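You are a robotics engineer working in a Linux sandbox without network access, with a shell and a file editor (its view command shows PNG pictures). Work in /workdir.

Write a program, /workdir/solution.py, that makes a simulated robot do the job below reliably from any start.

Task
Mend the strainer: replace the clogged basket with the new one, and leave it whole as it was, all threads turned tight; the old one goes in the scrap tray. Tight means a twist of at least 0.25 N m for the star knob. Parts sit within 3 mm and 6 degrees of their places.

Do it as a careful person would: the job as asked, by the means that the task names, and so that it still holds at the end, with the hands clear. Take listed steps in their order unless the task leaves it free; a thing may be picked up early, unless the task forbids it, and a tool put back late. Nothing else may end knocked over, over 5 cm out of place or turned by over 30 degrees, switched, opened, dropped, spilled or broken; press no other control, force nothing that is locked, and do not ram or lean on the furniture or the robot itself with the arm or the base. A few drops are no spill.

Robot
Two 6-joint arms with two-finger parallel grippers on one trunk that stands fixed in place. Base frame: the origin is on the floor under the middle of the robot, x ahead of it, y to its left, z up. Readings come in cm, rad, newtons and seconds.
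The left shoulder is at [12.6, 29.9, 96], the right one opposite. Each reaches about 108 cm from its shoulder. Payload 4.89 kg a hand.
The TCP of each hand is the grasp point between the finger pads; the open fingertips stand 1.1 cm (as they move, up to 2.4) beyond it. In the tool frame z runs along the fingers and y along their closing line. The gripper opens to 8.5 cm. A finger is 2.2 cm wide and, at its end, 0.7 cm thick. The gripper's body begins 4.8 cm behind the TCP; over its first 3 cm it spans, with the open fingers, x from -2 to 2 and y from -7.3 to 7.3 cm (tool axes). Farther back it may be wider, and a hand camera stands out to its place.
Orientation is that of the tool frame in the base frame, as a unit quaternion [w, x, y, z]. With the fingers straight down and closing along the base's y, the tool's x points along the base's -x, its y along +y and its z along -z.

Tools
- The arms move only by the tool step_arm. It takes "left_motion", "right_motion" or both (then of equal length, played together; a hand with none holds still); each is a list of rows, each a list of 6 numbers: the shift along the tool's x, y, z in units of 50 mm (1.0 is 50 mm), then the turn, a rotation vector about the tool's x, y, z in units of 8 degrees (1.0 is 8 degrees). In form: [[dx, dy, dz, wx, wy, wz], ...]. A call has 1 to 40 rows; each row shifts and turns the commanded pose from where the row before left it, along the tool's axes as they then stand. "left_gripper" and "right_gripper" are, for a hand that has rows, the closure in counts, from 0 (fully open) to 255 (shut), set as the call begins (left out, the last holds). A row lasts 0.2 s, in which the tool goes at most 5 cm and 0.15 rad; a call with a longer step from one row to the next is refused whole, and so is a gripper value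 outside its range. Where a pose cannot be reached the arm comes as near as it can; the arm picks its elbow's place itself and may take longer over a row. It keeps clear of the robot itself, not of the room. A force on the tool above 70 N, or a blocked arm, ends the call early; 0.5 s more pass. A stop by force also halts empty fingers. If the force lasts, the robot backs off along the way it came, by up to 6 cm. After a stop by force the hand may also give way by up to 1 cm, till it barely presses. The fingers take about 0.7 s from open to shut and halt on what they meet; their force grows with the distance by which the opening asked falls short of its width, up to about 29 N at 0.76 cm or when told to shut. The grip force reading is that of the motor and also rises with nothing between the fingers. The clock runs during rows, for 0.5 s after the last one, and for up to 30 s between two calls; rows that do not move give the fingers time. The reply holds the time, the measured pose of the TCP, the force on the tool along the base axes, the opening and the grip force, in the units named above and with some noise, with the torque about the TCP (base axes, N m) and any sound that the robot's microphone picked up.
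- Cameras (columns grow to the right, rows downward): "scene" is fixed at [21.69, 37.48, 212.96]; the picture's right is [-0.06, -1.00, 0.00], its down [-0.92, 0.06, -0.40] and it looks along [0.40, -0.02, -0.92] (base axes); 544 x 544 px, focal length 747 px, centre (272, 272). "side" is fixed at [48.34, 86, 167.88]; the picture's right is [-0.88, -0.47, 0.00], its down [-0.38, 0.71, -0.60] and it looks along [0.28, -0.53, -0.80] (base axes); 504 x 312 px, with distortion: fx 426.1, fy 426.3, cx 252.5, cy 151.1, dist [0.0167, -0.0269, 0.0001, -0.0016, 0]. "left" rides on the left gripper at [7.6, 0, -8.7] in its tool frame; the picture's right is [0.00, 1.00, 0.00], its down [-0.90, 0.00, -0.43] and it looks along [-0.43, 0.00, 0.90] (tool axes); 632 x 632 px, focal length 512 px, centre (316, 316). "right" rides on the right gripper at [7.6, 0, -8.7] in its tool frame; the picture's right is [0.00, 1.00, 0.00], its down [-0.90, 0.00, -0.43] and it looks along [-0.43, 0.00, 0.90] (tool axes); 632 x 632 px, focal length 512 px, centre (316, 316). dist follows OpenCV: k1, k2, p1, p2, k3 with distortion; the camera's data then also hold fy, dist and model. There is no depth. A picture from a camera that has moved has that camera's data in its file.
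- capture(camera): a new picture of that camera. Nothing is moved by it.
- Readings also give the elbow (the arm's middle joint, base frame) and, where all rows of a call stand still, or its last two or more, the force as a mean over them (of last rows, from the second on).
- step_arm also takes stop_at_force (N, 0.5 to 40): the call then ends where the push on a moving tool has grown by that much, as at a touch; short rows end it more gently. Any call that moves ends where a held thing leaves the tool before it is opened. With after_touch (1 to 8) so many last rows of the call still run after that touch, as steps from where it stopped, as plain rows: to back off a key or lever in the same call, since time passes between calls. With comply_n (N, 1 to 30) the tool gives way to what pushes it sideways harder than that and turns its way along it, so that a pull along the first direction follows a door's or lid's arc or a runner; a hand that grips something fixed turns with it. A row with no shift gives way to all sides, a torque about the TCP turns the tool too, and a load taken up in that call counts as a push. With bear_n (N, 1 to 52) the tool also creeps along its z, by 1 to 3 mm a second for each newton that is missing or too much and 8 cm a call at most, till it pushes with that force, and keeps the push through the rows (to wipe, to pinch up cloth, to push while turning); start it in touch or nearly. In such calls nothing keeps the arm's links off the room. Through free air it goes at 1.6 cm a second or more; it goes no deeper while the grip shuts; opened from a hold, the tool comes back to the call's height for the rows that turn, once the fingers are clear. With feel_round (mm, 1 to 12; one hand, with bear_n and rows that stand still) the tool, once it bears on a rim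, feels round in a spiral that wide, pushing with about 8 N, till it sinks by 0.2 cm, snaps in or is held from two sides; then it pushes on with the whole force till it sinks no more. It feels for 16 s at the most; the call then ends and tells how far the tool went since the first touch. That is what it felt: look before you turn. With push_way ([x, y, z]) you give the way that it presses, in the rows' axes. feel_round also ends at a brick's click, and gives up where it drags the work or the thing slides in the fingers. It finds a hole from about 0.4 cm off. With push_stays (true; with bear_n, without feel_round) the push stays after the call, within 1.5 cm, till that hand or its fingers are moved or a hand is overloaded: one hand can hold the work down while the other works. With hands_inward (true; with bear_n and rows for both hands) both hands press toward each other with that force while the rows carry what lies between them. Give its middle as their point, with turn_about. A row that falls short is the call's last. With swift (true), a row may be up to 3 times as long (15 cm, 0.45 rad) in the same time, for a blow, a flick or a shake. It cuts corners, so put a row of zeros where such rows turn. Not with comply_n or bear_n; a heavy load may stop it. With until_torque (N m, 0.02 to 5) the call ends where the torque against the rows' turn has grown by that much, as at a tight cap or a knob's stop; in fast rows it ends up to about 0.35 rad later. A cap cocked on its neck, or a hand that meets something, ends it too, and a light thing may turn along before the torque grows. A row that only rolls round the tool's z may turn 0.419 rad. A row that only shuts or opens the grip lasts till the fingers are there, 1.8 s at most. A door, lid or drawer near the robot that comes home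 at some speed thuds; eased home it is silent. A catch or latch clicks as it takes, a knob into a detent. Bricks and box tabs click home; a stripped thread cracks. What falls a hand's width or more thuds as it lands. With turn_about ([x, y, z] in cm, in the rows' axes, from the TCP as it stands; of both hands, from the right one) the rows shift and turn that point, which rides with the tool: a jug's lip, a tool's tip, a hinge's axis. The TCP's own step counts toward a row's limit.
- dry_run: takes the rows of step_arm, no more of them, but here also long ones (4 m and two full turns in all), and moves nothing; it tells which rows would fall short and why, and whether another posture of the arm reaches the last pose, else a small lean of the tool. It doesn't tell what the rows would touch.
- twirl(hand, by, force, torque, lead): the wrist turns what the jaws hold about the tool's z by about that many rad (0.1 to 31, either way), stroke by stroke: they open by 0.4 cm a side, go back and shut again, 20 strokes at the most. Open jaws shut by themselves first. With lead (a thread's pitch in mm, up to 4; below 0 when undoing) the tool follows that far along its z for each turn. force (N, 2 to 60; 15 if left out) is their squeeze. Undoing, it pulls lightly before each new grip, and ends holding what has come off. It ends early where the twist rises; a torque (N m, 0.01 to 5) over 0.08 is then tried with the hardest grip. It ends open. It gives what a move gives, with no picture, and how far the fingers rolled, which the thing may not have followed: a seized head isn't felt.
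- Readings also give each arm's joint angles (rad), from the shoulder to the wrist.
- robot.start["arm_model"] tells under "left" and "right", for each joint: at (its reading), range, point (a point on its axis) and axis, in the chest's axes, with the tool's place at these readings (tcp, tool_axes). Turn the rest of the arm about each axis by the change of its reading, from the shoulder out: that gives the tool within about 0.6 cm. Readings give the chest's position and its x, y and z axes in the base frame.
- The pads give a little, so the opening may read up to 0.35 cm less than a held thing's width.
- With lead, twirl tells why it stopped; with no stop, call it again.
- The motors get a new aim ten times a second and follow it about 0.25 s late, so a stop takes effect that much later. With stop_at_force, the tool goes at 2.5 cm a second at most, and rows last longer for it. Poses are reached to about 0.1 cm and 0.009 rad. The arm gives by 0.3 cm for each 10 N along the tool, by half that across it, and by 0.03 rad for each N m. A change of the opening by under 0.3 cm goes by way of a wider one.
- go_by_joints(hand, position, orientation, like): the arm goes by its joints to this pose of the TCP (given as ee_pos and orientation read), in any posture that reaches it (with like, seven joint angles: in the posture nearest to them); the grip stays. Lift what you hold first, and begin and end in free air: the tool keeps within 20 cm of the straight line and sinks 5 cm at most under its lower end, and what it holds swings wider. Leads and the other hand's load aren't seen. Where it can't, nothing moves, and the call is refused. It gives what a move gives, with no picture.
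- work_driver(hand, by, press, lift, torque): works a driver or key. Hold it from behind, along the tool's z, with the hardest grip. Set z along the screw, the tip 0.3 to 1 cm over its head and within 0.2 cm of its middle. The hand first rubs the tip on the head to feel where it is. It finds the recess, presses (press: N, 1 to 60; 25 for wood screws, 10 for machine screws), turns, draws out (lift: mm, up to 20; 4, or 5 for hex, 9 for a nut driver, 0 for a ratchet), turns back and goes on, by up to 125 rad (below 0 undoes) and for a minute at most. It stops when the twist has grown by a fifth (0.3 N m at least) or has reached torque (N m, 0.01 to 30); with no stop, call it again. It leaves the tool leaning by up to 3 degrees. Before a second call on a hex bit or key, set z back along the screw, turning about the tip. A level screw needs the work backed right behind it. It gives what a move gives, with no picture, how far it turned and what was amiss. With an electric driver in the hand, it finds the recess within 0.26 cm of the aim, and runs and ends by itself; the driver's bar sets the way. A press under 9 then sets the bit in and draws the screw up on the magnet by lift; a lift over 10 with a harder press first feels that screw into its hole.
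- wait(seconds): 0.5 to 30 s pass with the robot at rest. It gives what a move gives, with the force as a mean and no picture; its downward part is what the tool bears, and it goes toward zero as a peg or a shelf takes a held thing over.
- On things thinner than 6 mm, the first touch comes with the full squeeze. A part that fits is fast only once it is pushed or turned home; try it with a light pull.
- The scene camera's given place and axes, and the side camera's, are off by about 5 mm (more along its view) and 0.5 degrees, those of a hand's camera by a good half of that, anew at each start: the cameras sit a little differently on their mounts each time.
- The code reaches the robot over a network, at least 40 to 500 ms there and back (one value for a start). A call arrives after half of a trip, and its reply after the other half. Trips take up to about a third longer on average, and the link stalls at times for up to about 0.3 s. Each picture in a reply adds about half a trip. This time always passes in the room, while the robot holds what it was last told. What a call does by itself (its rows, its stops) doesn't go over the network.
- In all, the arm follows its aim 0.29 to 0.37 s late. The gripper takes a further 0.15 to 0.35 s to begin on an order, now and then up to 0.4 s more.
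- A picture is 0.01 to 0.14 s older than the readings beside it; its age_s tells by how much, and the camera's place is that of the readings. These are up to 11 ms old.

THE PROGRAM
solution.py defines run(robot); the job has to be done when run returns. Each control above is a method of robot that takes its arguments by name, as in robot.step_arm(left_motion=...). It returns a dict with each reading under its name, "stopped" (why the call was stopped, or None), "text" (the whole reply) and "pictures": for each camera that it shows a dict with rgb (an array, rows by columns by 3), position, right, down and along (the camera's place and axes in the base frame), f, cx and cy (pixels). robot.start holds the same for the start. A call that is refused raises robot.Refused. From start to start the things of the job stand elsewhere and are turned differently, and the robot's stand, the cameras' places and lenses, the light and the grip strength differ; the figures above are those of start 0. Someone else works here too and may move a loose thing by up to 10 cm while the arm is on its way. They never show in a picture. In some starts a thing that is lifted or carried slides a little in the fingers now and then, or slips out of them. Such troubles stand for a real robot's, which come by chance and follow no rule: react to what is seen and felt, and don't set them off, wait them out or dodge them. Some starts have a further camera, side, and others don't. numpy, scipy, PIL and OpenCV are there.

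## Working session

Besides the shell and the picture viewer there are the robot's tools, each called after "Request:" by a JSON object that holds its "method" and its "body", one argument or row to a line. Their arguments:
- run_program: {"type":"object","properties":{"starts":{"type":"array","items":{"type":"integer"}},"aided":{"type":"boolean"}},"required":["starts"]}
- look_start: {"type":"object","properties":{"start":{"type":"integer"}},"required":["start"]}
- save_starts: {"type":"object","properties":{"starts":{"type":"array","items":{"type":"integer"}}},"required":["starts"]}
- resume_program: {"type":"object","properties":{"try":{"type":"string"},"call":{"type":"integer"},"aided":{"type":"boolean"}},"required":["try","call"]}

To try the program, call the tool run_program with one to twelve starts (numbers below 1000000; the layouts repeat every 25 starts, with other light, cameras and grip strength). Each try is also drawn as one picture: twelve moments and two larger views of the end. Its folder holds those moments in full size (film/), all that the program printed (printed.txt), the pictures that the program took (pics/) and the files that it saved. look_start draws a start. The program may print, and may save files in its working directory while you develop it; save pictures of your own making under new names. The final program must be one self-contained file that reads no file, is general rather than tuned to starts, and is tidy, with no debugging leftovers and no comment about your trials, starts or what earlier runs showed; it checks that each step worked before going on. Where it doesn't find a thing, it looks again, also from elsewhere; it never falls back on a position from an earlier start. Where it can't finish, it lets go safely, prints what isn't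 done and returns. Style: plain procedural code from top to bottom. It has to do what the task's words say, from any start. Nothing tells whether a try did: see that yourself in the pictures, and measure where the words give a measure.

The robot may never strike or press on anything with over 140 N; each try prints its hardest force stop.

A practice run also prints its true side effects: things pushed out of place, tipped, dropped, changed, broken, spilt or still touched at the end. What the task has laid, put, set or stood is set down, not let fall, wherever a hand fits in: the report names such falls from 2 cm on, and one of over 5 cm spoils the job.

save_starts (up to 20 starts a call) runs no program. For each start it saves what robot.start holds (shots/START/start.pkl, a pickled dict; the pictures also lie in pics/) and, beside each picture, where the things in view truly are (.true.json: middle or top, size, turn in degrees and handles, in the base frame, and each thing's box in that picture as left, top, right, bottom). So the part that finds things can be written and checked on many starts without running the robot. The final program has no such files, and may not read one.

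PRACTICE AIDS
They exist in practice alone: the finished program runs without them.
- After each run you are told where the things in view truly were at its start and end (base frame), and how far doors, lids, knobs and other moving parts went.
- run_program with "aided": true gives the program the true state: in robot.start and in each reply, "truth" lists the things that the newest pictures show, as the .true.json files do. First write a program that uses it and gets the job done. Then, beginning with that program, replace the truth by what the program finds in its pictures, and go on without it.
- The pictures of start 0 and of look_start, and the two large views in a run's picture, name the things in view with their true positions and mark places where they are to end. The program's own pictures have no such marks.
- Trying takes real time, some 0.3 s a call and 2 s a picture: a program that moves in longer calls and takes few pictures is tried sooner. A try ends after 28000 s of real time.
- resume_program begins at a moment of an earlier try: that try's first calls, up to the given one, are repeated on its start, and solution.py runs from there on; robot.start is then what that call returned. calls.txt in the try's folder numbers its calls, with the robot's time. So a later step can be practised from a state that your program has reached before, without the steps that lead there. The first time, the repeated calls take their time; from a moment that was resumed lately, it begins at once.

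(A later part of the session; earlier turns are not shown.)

View /tmp/ov0.png

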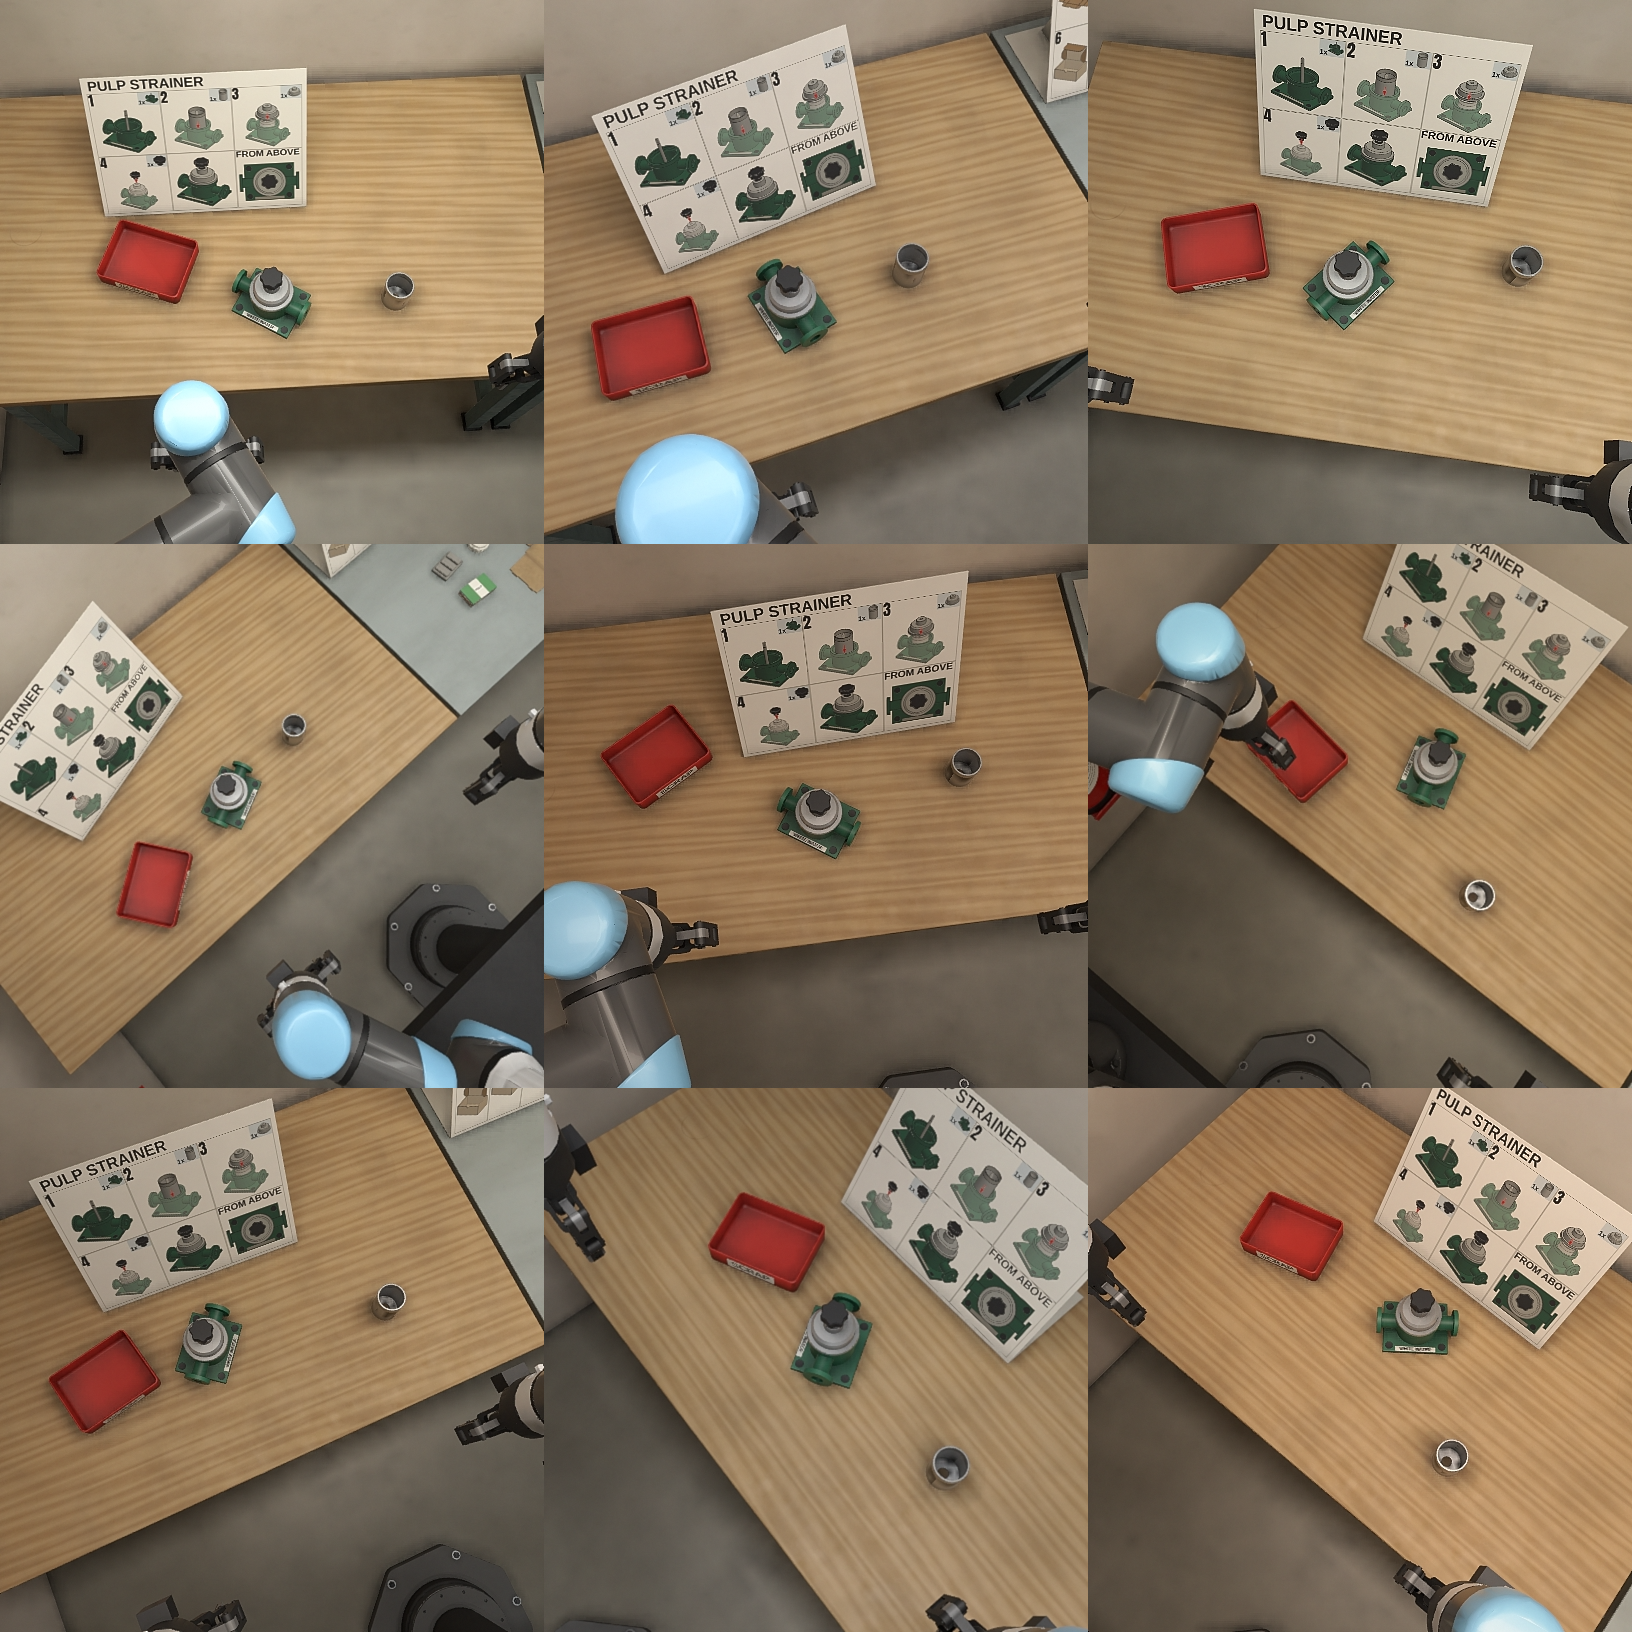

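View /tmp/ov1.png

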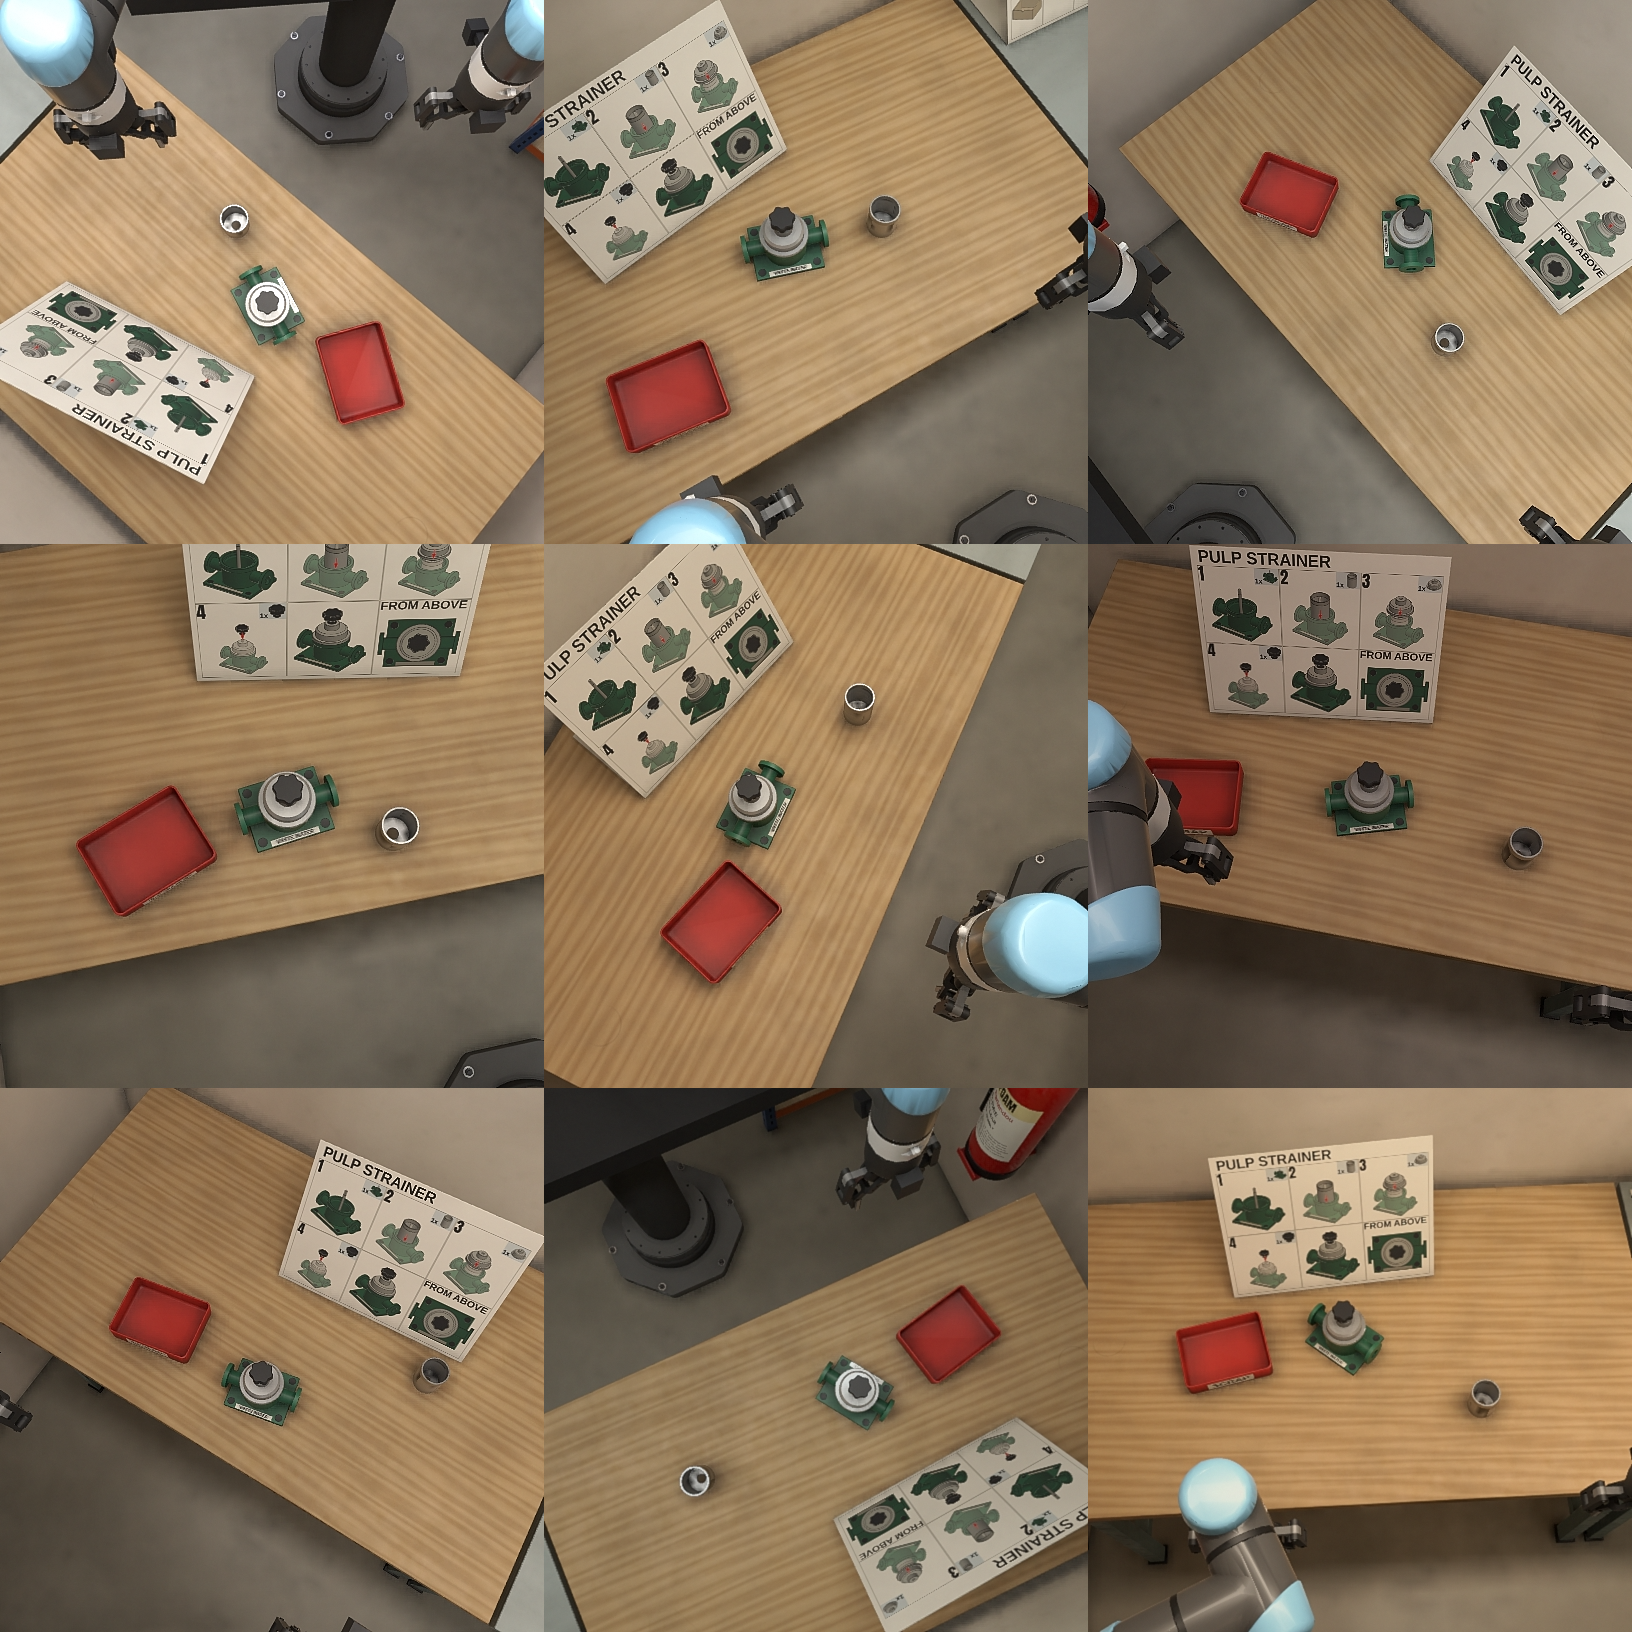

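View /tmp/ov2.png

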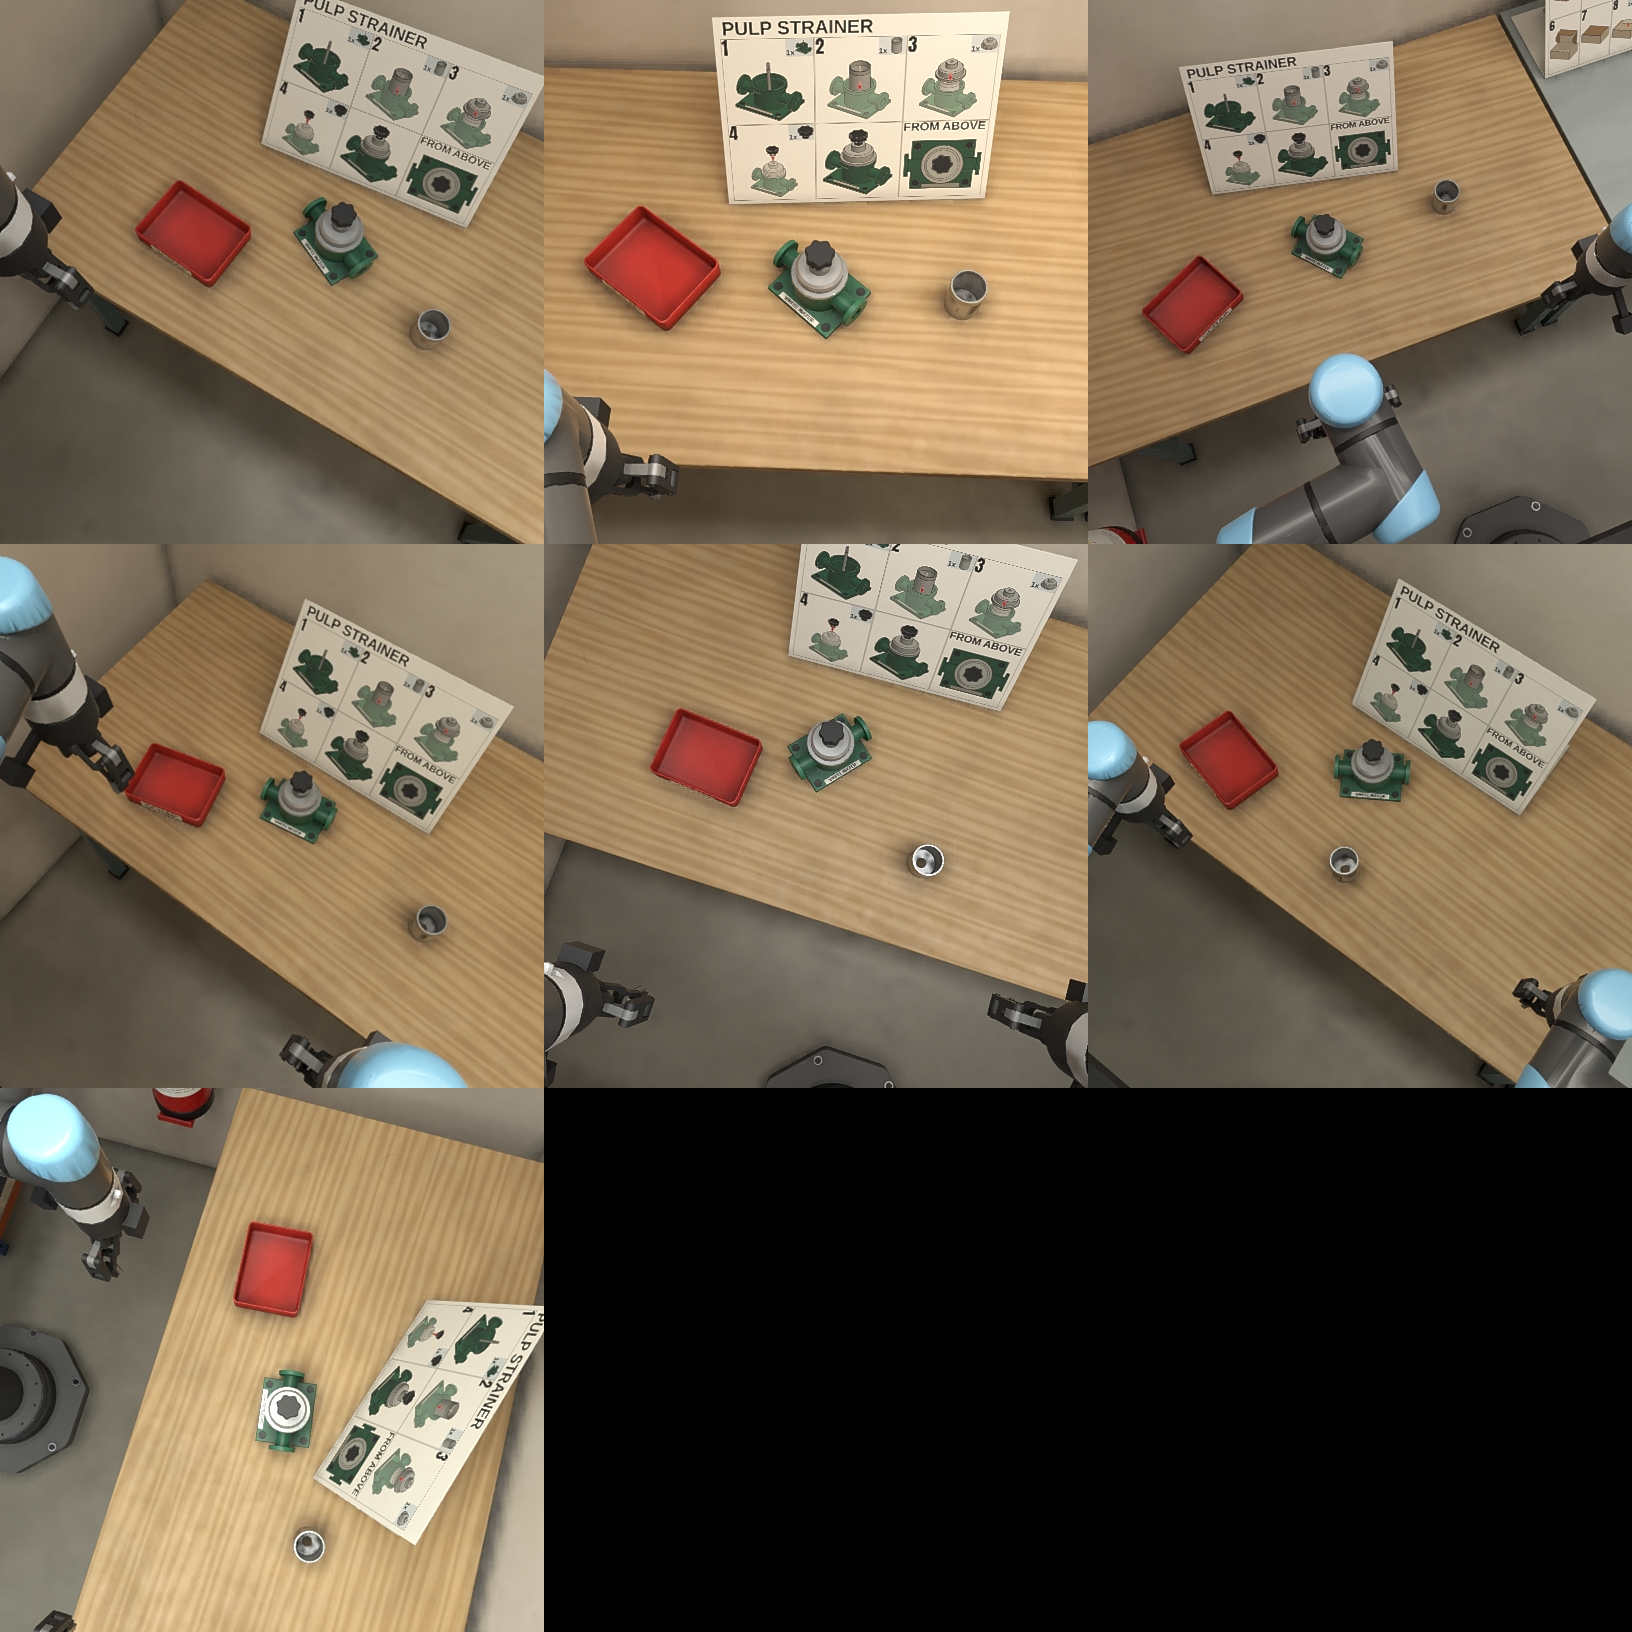

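```bash
cd /workdir; cat > /tmp/k.py <<'E'
import json,pickle,numpy as np
for s in range(25):
    st=pickle.load(open(f'shots/{s}/start.pkl','rb'))
    T={}
    for c in st['pictures']:
        for t in json.load(open(f'shots/{s}/pics/000_{c}.true.json'))['things']: T[t['name']]=t
    b={h:np.array(st['arm_model'][h]['point'][0][:2]) for h in('left','right')}
    o=''
    for n in('strainer housing','basket','scrap'):
        p=np.array(T[n].get('centre',T[n].get('top'))[:2])
        o+=f" {n[:6]} L{np.linalg.norm(p-b['left']):6.1f} R{np.linalg.norm(p-b['right']):6.1f} |"
    print(s,b['left'],o,st['left_orientation'],st['right_orientation'],st['left_joint angles'],st['right_joint angles'],[ (p['f'],p['rgb'].shape[:2],'dist' in p) for p in st['pictures'].values()])
E
python3 /tmp/k.py
mkdir -p dev; cat > dev/base.py <<'E'
import numpy as np, pickle
from scipy.spatial.transform import Rotation as Rot
def quat_R(q): return Rot.from_quat([q[1],q[2],q[3],q[0]]).as_matrix()
def R_quat(R):
    q=Rot.from_matrix(R).as_quat(); return [q[3],q[0],q[1],q[2]]
DOWN=np.diag([-1.,1,-1])
def Rz(a): return Rot.from_euler('z',a,degrees=True).as_matrix()
def Ry(a): return Rot.from_euler('y',a,degrees=True).as_matrix()
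def tool(yaw,tilt=0): return Rz(yaw)@Ry(-tilt)@DOWN
def pose(r,h): return np.array(r[h+'_ee_pos']),quat_R(r[h+'_orientation'])
def rows_to(p0,R0,p1,R1,step=3.0,turn=0.13):
    rv=Rot.from_matrix(R0.T@R1).as_rotvec()
    n=int(max(1,np.ceil(np.linalg.norm(p1-p0)/step),np.ceil(np.linalg.norm(rv)/turn)))
    rows=[];R=R0
    for i in range(n):
        rows.append(list(R.T@(p1-p0)/n/5)+list(np.degrees(rv/n)/8)); R=R@Rot.from_rotvec(rv/n).as_matrix()
    return rows
def show(tag,r,h='left'):
    print(tag,'t',r['clock'],'p',r[h+'_ee_pos'],'q',r[h+'_orientation'],'F',r[h+'_force'],'T',r[h+'_torque'],'op',r[h+'_opening'],'g',r[h+'_gripper_force'],'stop',r['stopped'],list(r.get('pictures',{})))
    extra=[l for l in r['text'].split('\n') if not l.startswith(('left_','right_','chest','clock'))]
    if extra: print('    ',extra)
S={}
def move(robot,h,p,R,step=3.0,still=0,**kw):
    p0,R0=pose(S['r'],h)
    rows=rows_to(p0,R0,np.array(p,float),R,step)+[[0]*6]*still
    while rows:
        r=robot.step_arm(**{h+'_motion':rows[:40]},**kw); rows=rows[40:]; S['r']=r
    show('move %s'%np.round(p,2),r,h); return r
def grip(robot,h,c,n=1):
    r=robot.step_arm(**{h+'_motion':[[0]*6]*n,h+'_gripper':c}); S['r']=r; show('grip %d'%c,r,h); return r
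E
cat dev/base.py > solution.py; cat >> solution.py <<'E'
def run(robot):
    S['r']=robot.start
    T={t['name']:t for t in robot.start['truth']}
    print(robot.start['truth'])
    print([a for a in dir(robot) if not a.startswith('_')])
    c=np.array(T['star knob']['centre']); h='left'
    r=move(robot,h,[c[0],c[1],100],tool(0))
    print(r['text'], list(r))
    r=robot.capture(camera='left'); print(r['text'],list(r))
    move(robot,h,[c[0]-3,c[1],92],tool(0))
    move(robot,h,[c[0]-12,c[1],90],tool(0,35))
    move(robot,h,[c[0],c[1],92],tool(0))
    move(robot,h,[c[0],c[1],86.6],tool(0),step=1)
    grip(robot,h,255)
    r=robot.wait(seconds=1); show('wait',r)
    for i in range(4):
        r=robot.twirl(hand=h,by=-12,lead=-1.25,force=25); S['r']=r; show('twirl',r); print(r['text'])
        robot.capture(camera='left')
        if r['left_gripper_force']>5: break
E
```

```text
0 [ 6. 42.]  strain L  69.6 R 102.9 | basket L  76.0 R  86.0 | scrap L  80.5 R 127.6 | [0.0, 0.0, 1.0, 0.0] [0.0, 0.0, 1.0, 0.0] [-0.497, -0.452, 0.0, 2.051, 1.599, 1.571, -0.497] [0.555, 0.187, 0.0, 1.429, 1.616, 1.571, 0.555] [(747.3, (544, 544), False), (512.5, (632, 632), False), (512.5, (632, 632), False), (426.1, (312, 504), True)]
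1 [ 6. 42.]  strain L  74.7 R 105.5 | basket L  80.1 R  91.5 | scrap L  75.9 R 123.8 | [0.0, 0.0, 1.0, 0.0] [0.0, 0.001, 1.0, 0.0] [-0.475, -0.257, 0.0, 1.885, 1.628, 1.571, -0.476] [0.44, 0.314, 0.0, 1.471, 1.785, 1.571, 0.44] [(632.1, (544, 544), False), (512.5, (632, 632), False), (512.5, (632, 632), False), (426.1, (312, 504), True)]
2 [ 6. 42.]  strain L  79.7 R 105.4 | basket L  95.0 R  94.4 | scrap L  82.1 R 124.6 | [0.0, 0.0, 1.0, 0.0] [0.0, 0.001, 1.0, 0.001] [-0.449, 0.089, 0.0, 1.503, 1.592, 1.571, -0.449] [0.459, 0.323, 0.0, 1.382, 1.707, 1.571, 0.459] [(607.0, (544, 544), False), (512.5, (632, 632), False), (512.5, (632, 632), False), (286.4, (312, 504), True)]
3 [ 6. 42.]  strain L  75.6 R 102.0 | basket L  83.7 R  90.2 | scrap L  71.4 R 119.0 | [0.0, 0.0, 1.0, 0.0] [0.0, 0.0, 1.0, 0.0] [-0.384, -0.319, 0.0, 2.075, 1.758, 1.571, -0.384] [0.536, 0.164, 0.0, 1.477, 1.642, 1.571, 0.536] [(470.0, (544, 544), False), (512.5, (632, 632), False), (512.5, (632, 632), False), (426.1, (312, 504), True)]
4 [ 6. 42.]  strain L  77.4 R  97.6 | basket L  94.1 R  87.6 | scrap L  91.1 R 129.3 | [0.0, 0.0, 1.0, 0.0] [0.0, 0.001, 1.0, 0.0] [-0.281, 0.052, 0.0, 1.681, 1.733, 1.571, -0.281] [0.34, 0.202, 0.0, 1.588, 1.791, 1.571, 0.34] [(593.6, (544, 544), False), (512.5, (632, 632), False), (512.5, (632, 632), False), (426.1, (312, 504), True)]
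5 [ 6. 42.]  strain L  82.2 R 105.7 | basket L  75.1 R  80.5 | scrap L  67.5 R 113.6 | [0.0, 0.0, 1.0, 0.0] [0.0, 0.0, 1.0, 0.0] [-0.309, 0.213, 0.0, 1.55, 1.763, 1.571, -0.309] [0.487, 0.105, 0.0, 1.496, 1.602, 1.571, 0.487] [(551.6, (544, 544), False), (512.5, (632, 632), False), (512.5, (632, 632), False), (426.1, (312, 504), True)]
6 [ 6. 42.]  strain L  84.3 R 111.5 | basket L  89.6 R  85.8 | scrap L  85.8 R 127.2 | [0.0, 0.0, 1.0, 0.0] [0.0, 0.001, 1.0, 0.0] [-0.438, -0.18, 0.0, 1.833, 1.653, 1.571, -0.44] [0.475, 0.354, 0.0, 1.417, 1.772, 1.571, 0.476] [(563.0, (544, 544), False), (512.5, (632, 632), False), (512.5, (632, 632), False), (303.1, (312, 504), True)]
7 [ 6. 42.]  strain L  82.7 R  98.2 | basket L  94.7 R  84.5 | scrap L  82.1 R 115.0 | [0.0, 0.0, 1.0, 0.0] [0.001, 0.0, 1.0, 0.0] [-0.148, 0.096, 0.0, 1.574, 1.67, 1.571, -0.148] [0.007, 0.253, 0.0, 1.475, 1.73, 1.571, 0.007] [(659.1, (544, 544), False), (512.5, (632, 632), False), (512.5, (632, 632), False), (426.1, (312, 504), True)]
8 [ 6. 42.]  strain L  89.5 R 106.1 | basket L  81.8 R  81.1 | scrap L  86.4 R 126.0 | [0.0, 0.0, 1.0, 0.0] [0.0, 0.001, 1.0, 0.001] [-0.391, 0.058, 0.0, 1.745, 1.803, 1.571, -0.391] [0.342, 0.192, 0.0, 1.538, 1.731, 1.571, 0.342] [(579.4, (544, 544), False), (512.5, (632, 632), False), (512.5, (632, 632), False), (370.8, (312, 504), True)]
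9 [ 6. 42.]  strain L 104.0 R  74.9 | basket L  96.9 R  57.7 | scrap L 104.8 R  92.5 | [0.0, 0.0, 1.0, 0.0] [0.0, 0.0, 1.0, 0.0] [0.503, 0.38, 0.0, 1.354, 1.735, 1.571, 0.503] [-0.389, 0.031, 0.0, 1.655, 1.686, 1.571, -0.389] [(545.6, (544, 544), False), (512.5, (632, 632), False), (512.5, (632, 632), False), (426.1, (312, 504), True)]
10 [ 6. 42.]  strain L  85.0 R 105.1 | basket L  86.6 R  91.4 | scrap L  69.1 R 116.2 | [0.0, 0.0, 1.0, 0.0] [0.0, 0.001, 1.0, 0.0] [-0.41, -0.115, 0.0, 1.899, 1.784, 1.571, -0.41] [0.452, 0.332, 0.0, 1.464, 1.796, 1.571, 0.452] [(587.0, (544, 544), False), (512.5, (632, 632), False), (512.5, (632, 632), False), (422.1, (312, 504), True)]
11 [ 6. 42.]  strain L  86.6 R 105.2 | basket L  85.1 R  85.8 | scrap L  72.1 R 112.5 | [0.0, 0.0, 1.0, 0.0] [0.001, 0.0, 1.0, 0.0] [-0.035, -0.195, 0.0, 1.834, 1.641, 1.571, -0.035] [0.007, 0.253, 0.0, 1.475, 1.73, 1.571, 0.007] [(558.9, (544, 544), False), (512.5, (632, 632), False), (512.5, (632, 632), False), (383.8, (312, 504), True)]
12 [ 6. 42.]  strain L 101.6 R  81.3 | basket L  94.2 R  64.7 | scrap L 103.5 R  99.5 | [0.0, 0.0, 1.0, 0.0] [0.0, 0.0, 1.0, 0.0] [0.333, 0.176, 0.0, 1.494, 1.67, 1.571, 0.333] [-0.26, 0.161, 0.0, 1.426, 1.587, 1.571, -0.26] [(700.5, (544, 544), False), (512.5, (632, 632), False), (512.5, (632, 632), False), (426.1, (312, 504), True)]
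13 [ 6. 42.]  strain L  82.8 R 104.6 | basket L  83.4 R  82.7 | scrap L  77.1 R 116.3 | [0.0, 0.0, 1.0, 0.0] [0.0, 0.0, 1.0, 0.0] [-0.208, -0.152, 0.0, 1.911, 1.759, 1.571, -0.208] [0.007, 0.255, 0.0, 1.482, 1.737, 1.571, 0.007] [(600.5, (544, 544), False), (512.5, (632, 632), False), (512.5, (632, 632), False), (381.7, (312, 504), True)]
14 [ 6. 42.]  strain L  76.5 R 105.6 | basket L  80.5 R  85.2 | scrap L  73.6 R 126.1 | [0.0, 0.0, 1.0, 0.0] [0.0, 0.0, 1.0, 0.0] [-0.428, -0.033, 0.0, 1.705, 1.672, 1.571, -0.428] [0.541, 0.171, 0.0, 1.463, 1.634, 1.571, 0.543] [(641.7, (544, 544), False), (512.5, (632, 632), False), (512.5, (632, 632), False), (426.1, (312, 504), True)]
15 [ 6. 42.]  strain L  74.3 R  98.8 | basket L 101.5 R  99.9 | scrap L  74.7 R 118.5 | [0.0, 0.0, 1.0, 0.0] [0.0, 0.0, 1.0, 0.0] [-0.44, -0.134, 0.0, 1.778, 1.644, 1.571, -0.442] [0.522, 0.148, 0.0, 1.484, 1.632, 1.571, 0.522] [(544.9, (544, 544), False), (512.5, (632, 632), False), (512.5, (632, 632), False), (391.8, (312, 504), True)]
16 [ 6. 42.]  strain L  76.5 R 100.5 | basket L  92.9 R  83.8 | scrap L  72.3 R 114.8 | [0.0, 0.0, 1.0, 0.0] [0.0, 0.0, 1.0, 0.0] [-0.202, 0.002, 0.0, 1.702, 1.705, 1.571, -0.202] [0.007, 0.253, 0.0, 1.475, 1.728, 1.571, 0.007] [(557.0, (544, 544), False), (512.5, (632, 632), False), (512.5, (632, 632), False), (420.2, (312, 504), True)]
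17 [ 6. 42.]  strain L  86.4 R 112.7 | basket L  79.3 R  84.6 | scrap L  84.3 R 127.9 | [0.0, 0.0, 1.0, 0.0] [0.0, 0.0, 1.0, 0.0] [-0.422, -0.298, 0.0, 1.939, 1.641, 1.571, -0.422] [0.48, 0.099, 0.0, 1.518, 1.618, 1.571, 0.48] [(747.3, (544, 544), False), (512.5, (632, 632), False), (512.5, (632, 632), False), (426.1, (312, 504), True)]
18 [ 6. 42.]  strain L  87.5 R 112.0 | basket L  86.5 R  93.6 | scrap L  75.4 R 120.1 | [0.0, 0.0, 1.0, 0.0] [0.0, 0.0, 1.0, 0.0] [-0.461, -0.019, 0.0, 1.635, 1.616, 1.571, -0.461] [0.482, 0.099, 0.0, 1.504, 1.604, 1.571, 0.482] [(637.3, (544, 544), False), (512.5, (632, 632), False), (512.5, (632, 632), False), (426.1, (312, 504), True)]
19 [ 6. 42.]  strain L  81.0 R 103.6 | basket L  87.0 R  89.7 | scrap L  82.0 R 123.4 | [0.0, 0.0, 1.0, 0.0] [0.0, 0.0, 1.0, 0.0] [-0.356, -0.148, 0.0, 1.915, 1.765, 1.571, -0.356] [0.297, 0.344, 0.0, 1.457, 1.801, 1.571, 0.298] [(733.3, (544, 544), False), (512.5, (632, 632), False), (512.5, (632, 632), False), (426.1, (312, 504), True)]
20 [ 6. 42.]  strain L  85.7 R 106.5 | basket L  95.8 R  92.4 | scrap L  81.8 R 125.9 | [0.0, 0.0, 1.0, 0.0] [0.0, 0.001, 1.0, 0.001] [-0.108, -0.173, 0.0, 1.747, 1.576, 1.571, -0.108] [0.37, 0.222, 0.0, 1.497, 1.721, 1.571, 0.37] [(670.9, (544, 544), False), (512.5, (632, 632), False), (512.5, (632, 632), False), (385.2, (312, 504), True)]
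21 [ 6. 42.]  strain L  81.6 R 110.0 | basket L  85.6 R  85.4 | scrap L  71.7 R 120.4 | [0.0, 0.0, 1.0, 0.0] [0.0, 0.0, 1.0, 0.0] [-0.38, 0.096, 0.0, 1.513, 1.609, 1.571, -0.38] [0.595, 0.234, 0.0, 1.374, 1.609, 1.571, 0.595] [(536.1, (544, 544), False), (512.5, (632, 632), False), (512.5, (632, 632), False), (314.7, (312, 504), True)]
22 [ 6. 42.]  strain L  83.2 R 109.8 | basket L  75.5 R  84.3 | scrap L  74.7 R 119.5 | [0.0, 0.0, 1.0, 0.0] [0.0, 0.001, 1.0, 0.001] [-0.471, -0.323, 0.0, 2.0, 1.677, 1.571, -0.471] [0.431, 0.286, 0.0, 1.367, 1.653, 1.569, 0.433] [(571.2, (544, 544), False), (512.5, (632, 632), False), (512.5, (632, 632), False), (283.3, (312, 504), True)]
23 [ 6. 42.]  strain L  86.7 R 106.4 | basket L  70.6 R  86.7 | scrap L  69.5 R 113.2 | [0.0, 0.0, 1.0, 0.0] [0.0, 0.0, 1.0, 0.0] [-0.202, -0.04, 0.0, 1.885, 1.845, 1.571, -0.202] [0.007, 0.269, 0.0, 1.538, 1.806, 1.571, 0.007] [(747.3, (544, 544), False), (512.5, (632, 632), False), (512.5, (632, 632), False), (377.2, (312, 504), True)]
24 [ 6. 42.]  strain L  84.6 R  97.4 | basket L 103.1 R  96.0 | scrap L  69.7 R 107.8 | [0.0, 0.0, 1.0, 0.0] [0.0, 0.0, 1.0, 0.0] [-0.009, 0.04, 0.0, 1.765, 1.803, 1.571, -0.01] [0.007, 0.26, 0.0, 1.506, 1.768, 1.571, 0.007] [(567.3, (544, 544), False), (512.5, (632, 632), False), (512.5, (632, 632), False), (426.1, (312, 504), True)]
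```

Request:
{"method": "run_program", "body": {
  "starts": [0],
  "aided": true
}}

```text
start 0: the program ran to its end; ended at 228 s after 16 calls; force stops 0; side effects: ps knob is still touched; picture: runs/003_start0/film.png
truly, at the start (base frame, cm): strainer housing middle [75.2, 34.2, 79.8], turned -122.0 degrees; basket middle [74.8, 9.6, 77.4], turned -27.0 degrees; strainer lid middle [75.2, 34.2, 82.1], turned -122.0 degrees; star knob middle [75.2, 34.2, 86.0], turned -122.0 degrees; scrap top [84.8, 58.3, 74.4], turned -111.0 degrees
truly, at the end (base frame, cm): strainer housing middle [75.2, 34.2, 79.8], turned -122.0 degrees; basket middle [74.8, 9.6, 77.4], turned -27.0 degrees; strainer lid middle [75.2, 34.2, 82.1], turned -122.0 degrees; star knob middle [75.2, 34.2, 87.3], turned 36.0 degrees; scrap top [84.8, 58.3, 74.4], turned -111.0 degrees; scrap tray middle [84.8, 58.3, 76.0], turned -111.0 degrees; leaflet middle [105.8, 46.6, 87.3], turned -90.0 degrees
 [47.45, -0.55, 111.78]
right_orientation: [0.0, 0.0, 1.0, 0.0]
right_force: [0.4, -0.4, 0.5]
right_mean force: [0.06, 0.07, 0.01]
right_torque: [0.03, -0.02, 0.05]
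right_opening: 8.52
right_gripper_force: 0.1
right_joint angles: [0.555, 0.187, 0.0, 1.429, 1.616, 1.571, 0.555]
right_elbow: [12.27, -37.3, 137.64]
chest position: [0.01, -0.0, 96.0]
chest axes: [[1.0, 0.0, 0.0], [0.0, 1.0, 0.0], [0.0, 0.0, 1.0]]
fingers rolled: -12.008
strokes: 5
twirl t 206.4 p [75.22, 34.2, 87.8] q [0.005, -0.657, 0.754, -0.014] F [0.4, 0.2, -0.3] T [0.04, 0.0, -0.01] op 6.41 g 0.1 stop None []
     ['fingers rolled: -12.008', 'strokes: 5']
clock: 206.4
left_ee_pos: [75.22, 34.2, 87.8]
left_orientation: [0.005, -0.657, 0.754, -0.014]
left_force: [0.4, 0.2, -0.3]
left_mean force: [0.27, 0.02, 0.21]
left_torque: [0.04, 0.0, -0.01]
left_opening: 6.41
left_gripper_force: 0.1
left_joint angles: [-0.087, 0.592, 0.0, 1.501, 2.117, 1.553, 1.346]
left_elbow: [29.7, 43.45, 131.32]
right_ee_pos: [47.45, -0.55, 111.78]
right_orientation: [0.0, 0.0, 1.0, 0.0]
right_force: [-0.5, -0.5, 0.5]
right_mean force: [-0.12, -0.03, -0.12]
right_torque: [-0.03, -0.03, 0.0]
right_opening: 8.52
right_gripper_force: 0.0
right_joint angles: [0.555, 0.187, 0.0, 1.429, 1.616, 1.571, 0.555]
right_elbow: [12.27, -37.3, 137.64]
chest position: [0.01, -0.0, 96.0]
chest axes: [[1.0, 0.0, 0.0], [0.0, 1.0, 0.0], [0.0, 0.0, 1.0]]
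fingers rolled: -12.008
strokes: 5
twirl t 227.0 p [75.15, 34.22, 88.4] q [-0.003, 0.97, -0.243, 0.015] F [-0.6, 0.0, -0.5] T [-0.01, -0.02, 0.02] op 4.32 g 27.9 stop it has come off its thread and is still held []
     ['fingers rolled: -4.363', 'strokes: 2', 'stopped: it has come off its thread and is still held']
clock: 227.0
left_ee_pos: [75.15, 34.22, 88.4]
left_orientation: [-0.003, 0.97, -0.243, 0.015]
left_force: [-0.6, 0.0, -0.5]
left_torque: [-0.01, -0.02, 0.02]
left_opening: 4.32
left_gripper_force: 27.9
left_joint angles: [-0.084, 0.581, 0.0, 1.501, 2.114, 1.567, 2.567]
left_elbow: [29.25, 43.31, 131.71]
right_ee_pos: [47.45, -0.55, 111.78]
right_orientation: [0.0, 0.0, 1.0, 0.0]
right_force: [-0.1, -0.3, 0.3]
right_torque: [-0.02, 0.0, -0.03]
right_opening: 8.52
right_gripper_force: 0.0
right_joint angles: [0.555, 0.187, 0.0, 1.429, 1.616, 1.571, 0.555]
right_elbow: [12.27, -37.3, 137.64]
chest position: [0.01, -0.0, 96.0]
chest axes: [[1.0, 0.0, 0.0], [0.0, 1.0, 0.0], [0.0, 0.0, 1.0]]
fingers rolled: -4.363
strokes: 2
stopped: it has come off its thread and is still held
```

```bash
cd /workdir/runs/003_start0; ls . pics film; cat calls.txt; grep -v -E '^(left_|right_|chest|clock)' printed.txt | cut -c1-900
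```

```text
.:
calls.txt
film
film.png
pics
printed.txt
solution.py

film:
00_0s.png
01_6s.png
02_6s.png
03_12s.png
04_72s.png
05_72s.png
06_138s.png
07_138s.png
08_206s.png
09_227s.png
10_227s.png
11_228s.png

pics:
000_left.json
000_left.png
000_right.json
000_right.png
000_scene.json
000_scene.png
000_side.json
000_side.png
002_left.json
002_left.png
013_left.json
013_left.png
016_left.json
016_left.png
019_left.json
019_left.png
022_left.json
022_left.png
1 3.5 s step_arm
2 4.0 s capture
3 5.8 s step_arm
4 7.8 s step_arm
5 10.0 s step_arm
6 12.3 s step_arm
7 14.9 s step_arm
8 16.9 s wait
9 72.5 s twirl
10 72.9 s capture
11 138.3 s twirl
12 138.7 s capture
13 206.4 s twirl
14 206.8 s capture
15 227.0 s twirl
16 227.4 s capture
[{'name': 'strainer housing', 'centre': [75.2, 34.2, 79.8], 'size': [15.0, 10.4, 11.7], 'yaw': -122.0, 'tilt': 0, 'foot_top_z': [74.0, 85.7]}, {'name': 'basket', 'centre': [74.8, 9.6, 77.4], 'size': [5.3, 5.3, 6.9], 'yaw': -27.0, 'tilt': 0, 'foot_top_z': [74.0, 80.9]}, {'name': 'strainer lid', 'centre': [75.2, 34.2, 82.1], 'size': [8.2, 8.2, 4.8], 'yaw': -122.0, 'tilt': 0, 'foot_top_z': [79.7, 84.5]}, {'name': 'star knob', 'centre': [75.2, 34.2, 86.0], 'size': [4.3, 4.3, 2.9], 'yaw': -122.0, 'tilt': 0, 'foot_top_z': [84.5, 87.4]}, {'name': 'scrap', 'top': [84.8, 58.3, 74.4], 'size': [16.4, 12.4], 'yaw': -111.0}]
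['Refused', 'start']
move [ 75.2  34.2 100. ] t 3.5 p [75.2, 34.1, 100.07] q [-0.002, 0.0, 1.0, 0.001] F [-0.2, -0.4, 0.1] T [-0.01, 0.0, -0.03] op 8.52 g 0.0 stop None []
     ["left joints allow a turn about the tool's z of: [2.967, -3.142]"]
left joints allow a turn about the tool's z of: [2.967, -3.142]
taken ['stopped', 'text', 'taken', 'truth', 'pictures']
move [72.2 34.2 92. ] t 5.8 p [72.21, 34.26, 91.97] q [0.003, 0.0, 1.0, -0.001] F [0.2, -0.7, -0.3] T [0.01, -0.03, 0.01] op 8.52 g 0.1 stop None []
     ["left joints allow a turn about the tool's z of: [2.967, -3.142]"]
move [63.2 34.2 90. ] t 7.8 p [63.21, 34.25, 89.93] q [0.3, 0.001, 0.954, -0.001] F [-0.3, 0.0, 0.0] T [-0.04, 0.03, -0.05] op 8.52 g 0.1 stop None []
     ["left joints allow a turn about the tool's z of: [2.793, -3.142]"]
move [75.2 34.2 92. ] t 10.0 p [75.26, 34.17, 92.0] q [0.0, 0.0, 1.0, 0.0] F [0.2, 0.7, 0.1] T [-0.01, 0.0, -0.01] op 8.52 g 0.1 stop None []
     ["left joints allow a turn about the tool's z of: [2.967, -3.142]"]
move [75.2 34.2 86.6] t 12.3 p [75.08, 34.17, 86.61] q [0.0, 0.0, 1.0, 0.0] F [-0.1, 0.0, 0.3] T [0.0, 0.0, -0.02] op 8.52 g 0.1 stop None []
     ["left joints allow a turn about the tool's z of: [2.967, -3.142]"]
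grip 255 t 14.9 p [75.09, 34.2, 86.64] q [0.001, 0.0, 1.0, 0.001] F [0.5, 0.6, -0.7] T [0.02, 0.03, 0.01] op 4.34 g 29.1 stop None []
     ["left joints allow a turn about the tool's z of: [2.967, -3.142]"]
wait t 16.9 p [75.09, 34.2, 86.64] q [0.001, 0.0, 1.0, 0.001] F [0.5, -0.1, 0.4] T [-0.01, 0.01, 0.02] op 4.34 g 28.2 stop None []
twirl t 72.5 p [75.2, 34.22, 87.02] q [-0.001, 0.96, -0.281, -0.002] F [0.2, 0.5, 0.1] T [0.04, -0.02, -0.02] op 6.41 g 0.0 stop None []
     ['fingers rolled: -12.008', 'strokes: 5']
fingers rolled: -12.008
strokes: 5
twirl t 138.3 p [75.2, 34.2, 87.45] q [0.005, 0.841, -0.541, 0.004] F [0.5, 0.6, -1.3] T [0.0, 0.0, 0.01] op 6.41 g 0.0 stop None []
     ['fingers rolled: -12.008', 'strokes: 5']
fingers rolled: -12.008
strokes: 5
twirl t 206.4 p [75.22, 34.2, 87.8] q [0.005, -0.657, 0.754, -0.014] F [0.4, 0.2, -0.3] T [0.04, 0.0, -0.01] op 6.41 g 0.1 stop None []
     ['fingers rolled: -12.008', 'strokes: 5']
fingers rolled: -12.008
strokes: 5
twirl t 227.0 p [75.15, 34.22, 88.4] q [-0.003, 0.97, -0.243, 0.015] F [-0.6, 0.0, -0.5] T [-0.01, -0.02, 0.02] op 4.32 g 27.9 stop it has come off its thread and is still held []
     ['fingers rolled: -4.363', 'strokes: 2', 'stopped: it has come off its thread and is still held']
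fingers rolled: -4.363
strokes: 2
stopped: it has come off its thread and is still held
```

View /workdir/runs/003_start0/film.png

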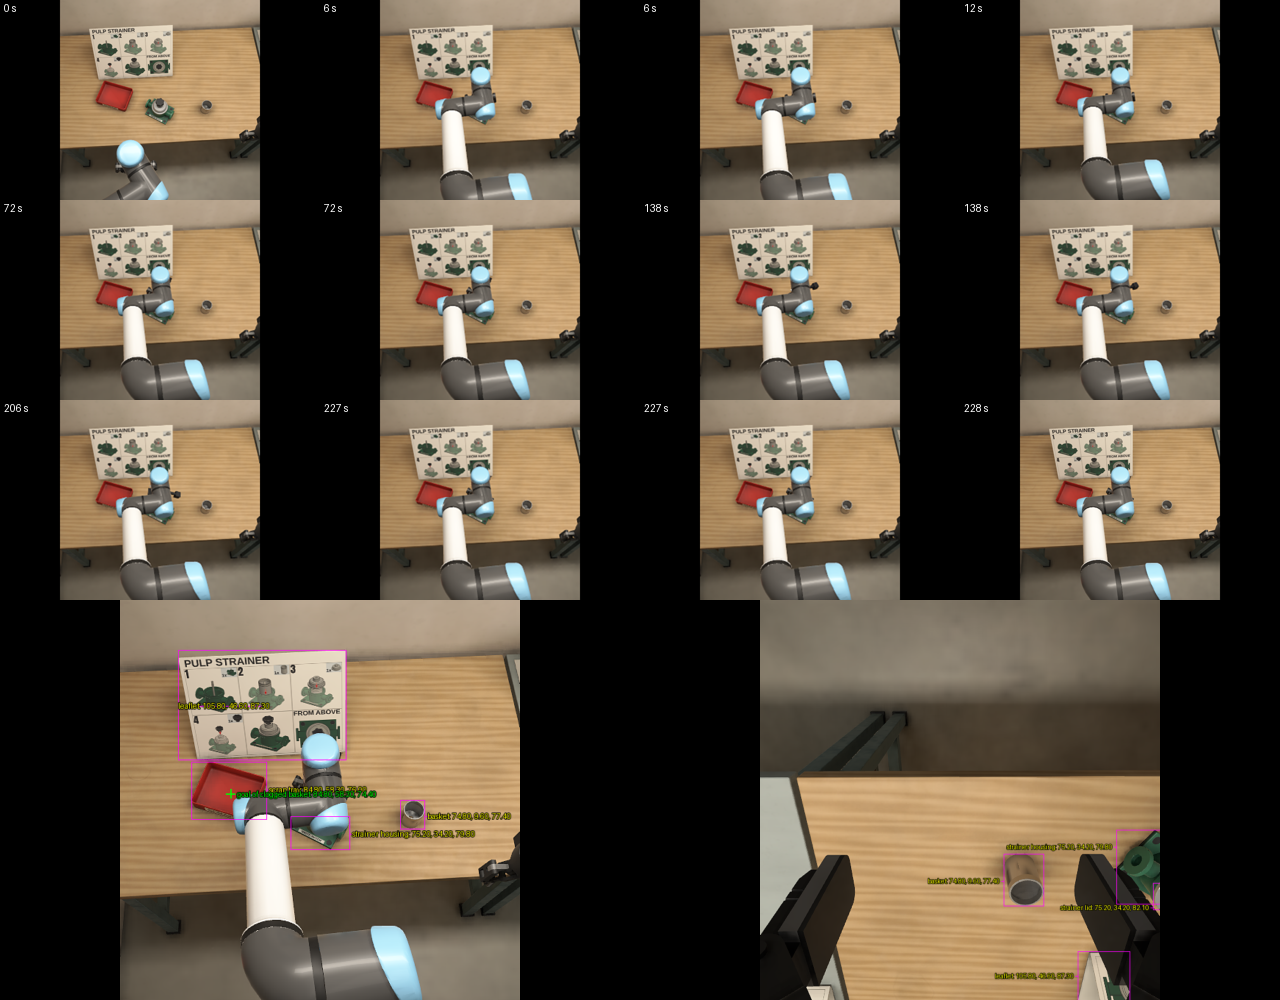

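```bash
cd /workdir; cat > dev/sheet.py <<'E'
import sys,glob
from PIL import Image,ImageDraw
out=sys.argv[1]; cols=int(sys.argv[2]); sz=int(sys.argv[3]); fs=sys.argv[4:]
W=Image.new('RGB',(cols*sz,((len(fs)+cols-1)//cols)*sz))
for i,f in enumerate(fs):
    im=Image.open(f).convert('RGB'); k=sz/max(im.size); im=im.resize((int(im.width*k),int(im.height*k)),Image.LANCZOS)
    ImageDraw.Draw(im).text((3,3),f[-34:],fill=(255,255,0)); W.paste(im,(sz*(i%cols),sz*(i//cols)))
W.save(out)
E
python3 dev/sheet.py /tmp/s.png 2 632 runs/003_start0/pics/{002,013,019,022}_left.png; cat runs/003_start0/pics/002_left.json
```

```text
{"position": [67.67, 34.08, 108.66], "right": [0.0004, 1.0, -0.0012], "down": [0.903, 0.0002, 0.4297], "along": [0.4297, -0.0012, -0.903], "f": 512.5, "cx": 316.0, "cy": 316.0, "age_s": 0.029}
```

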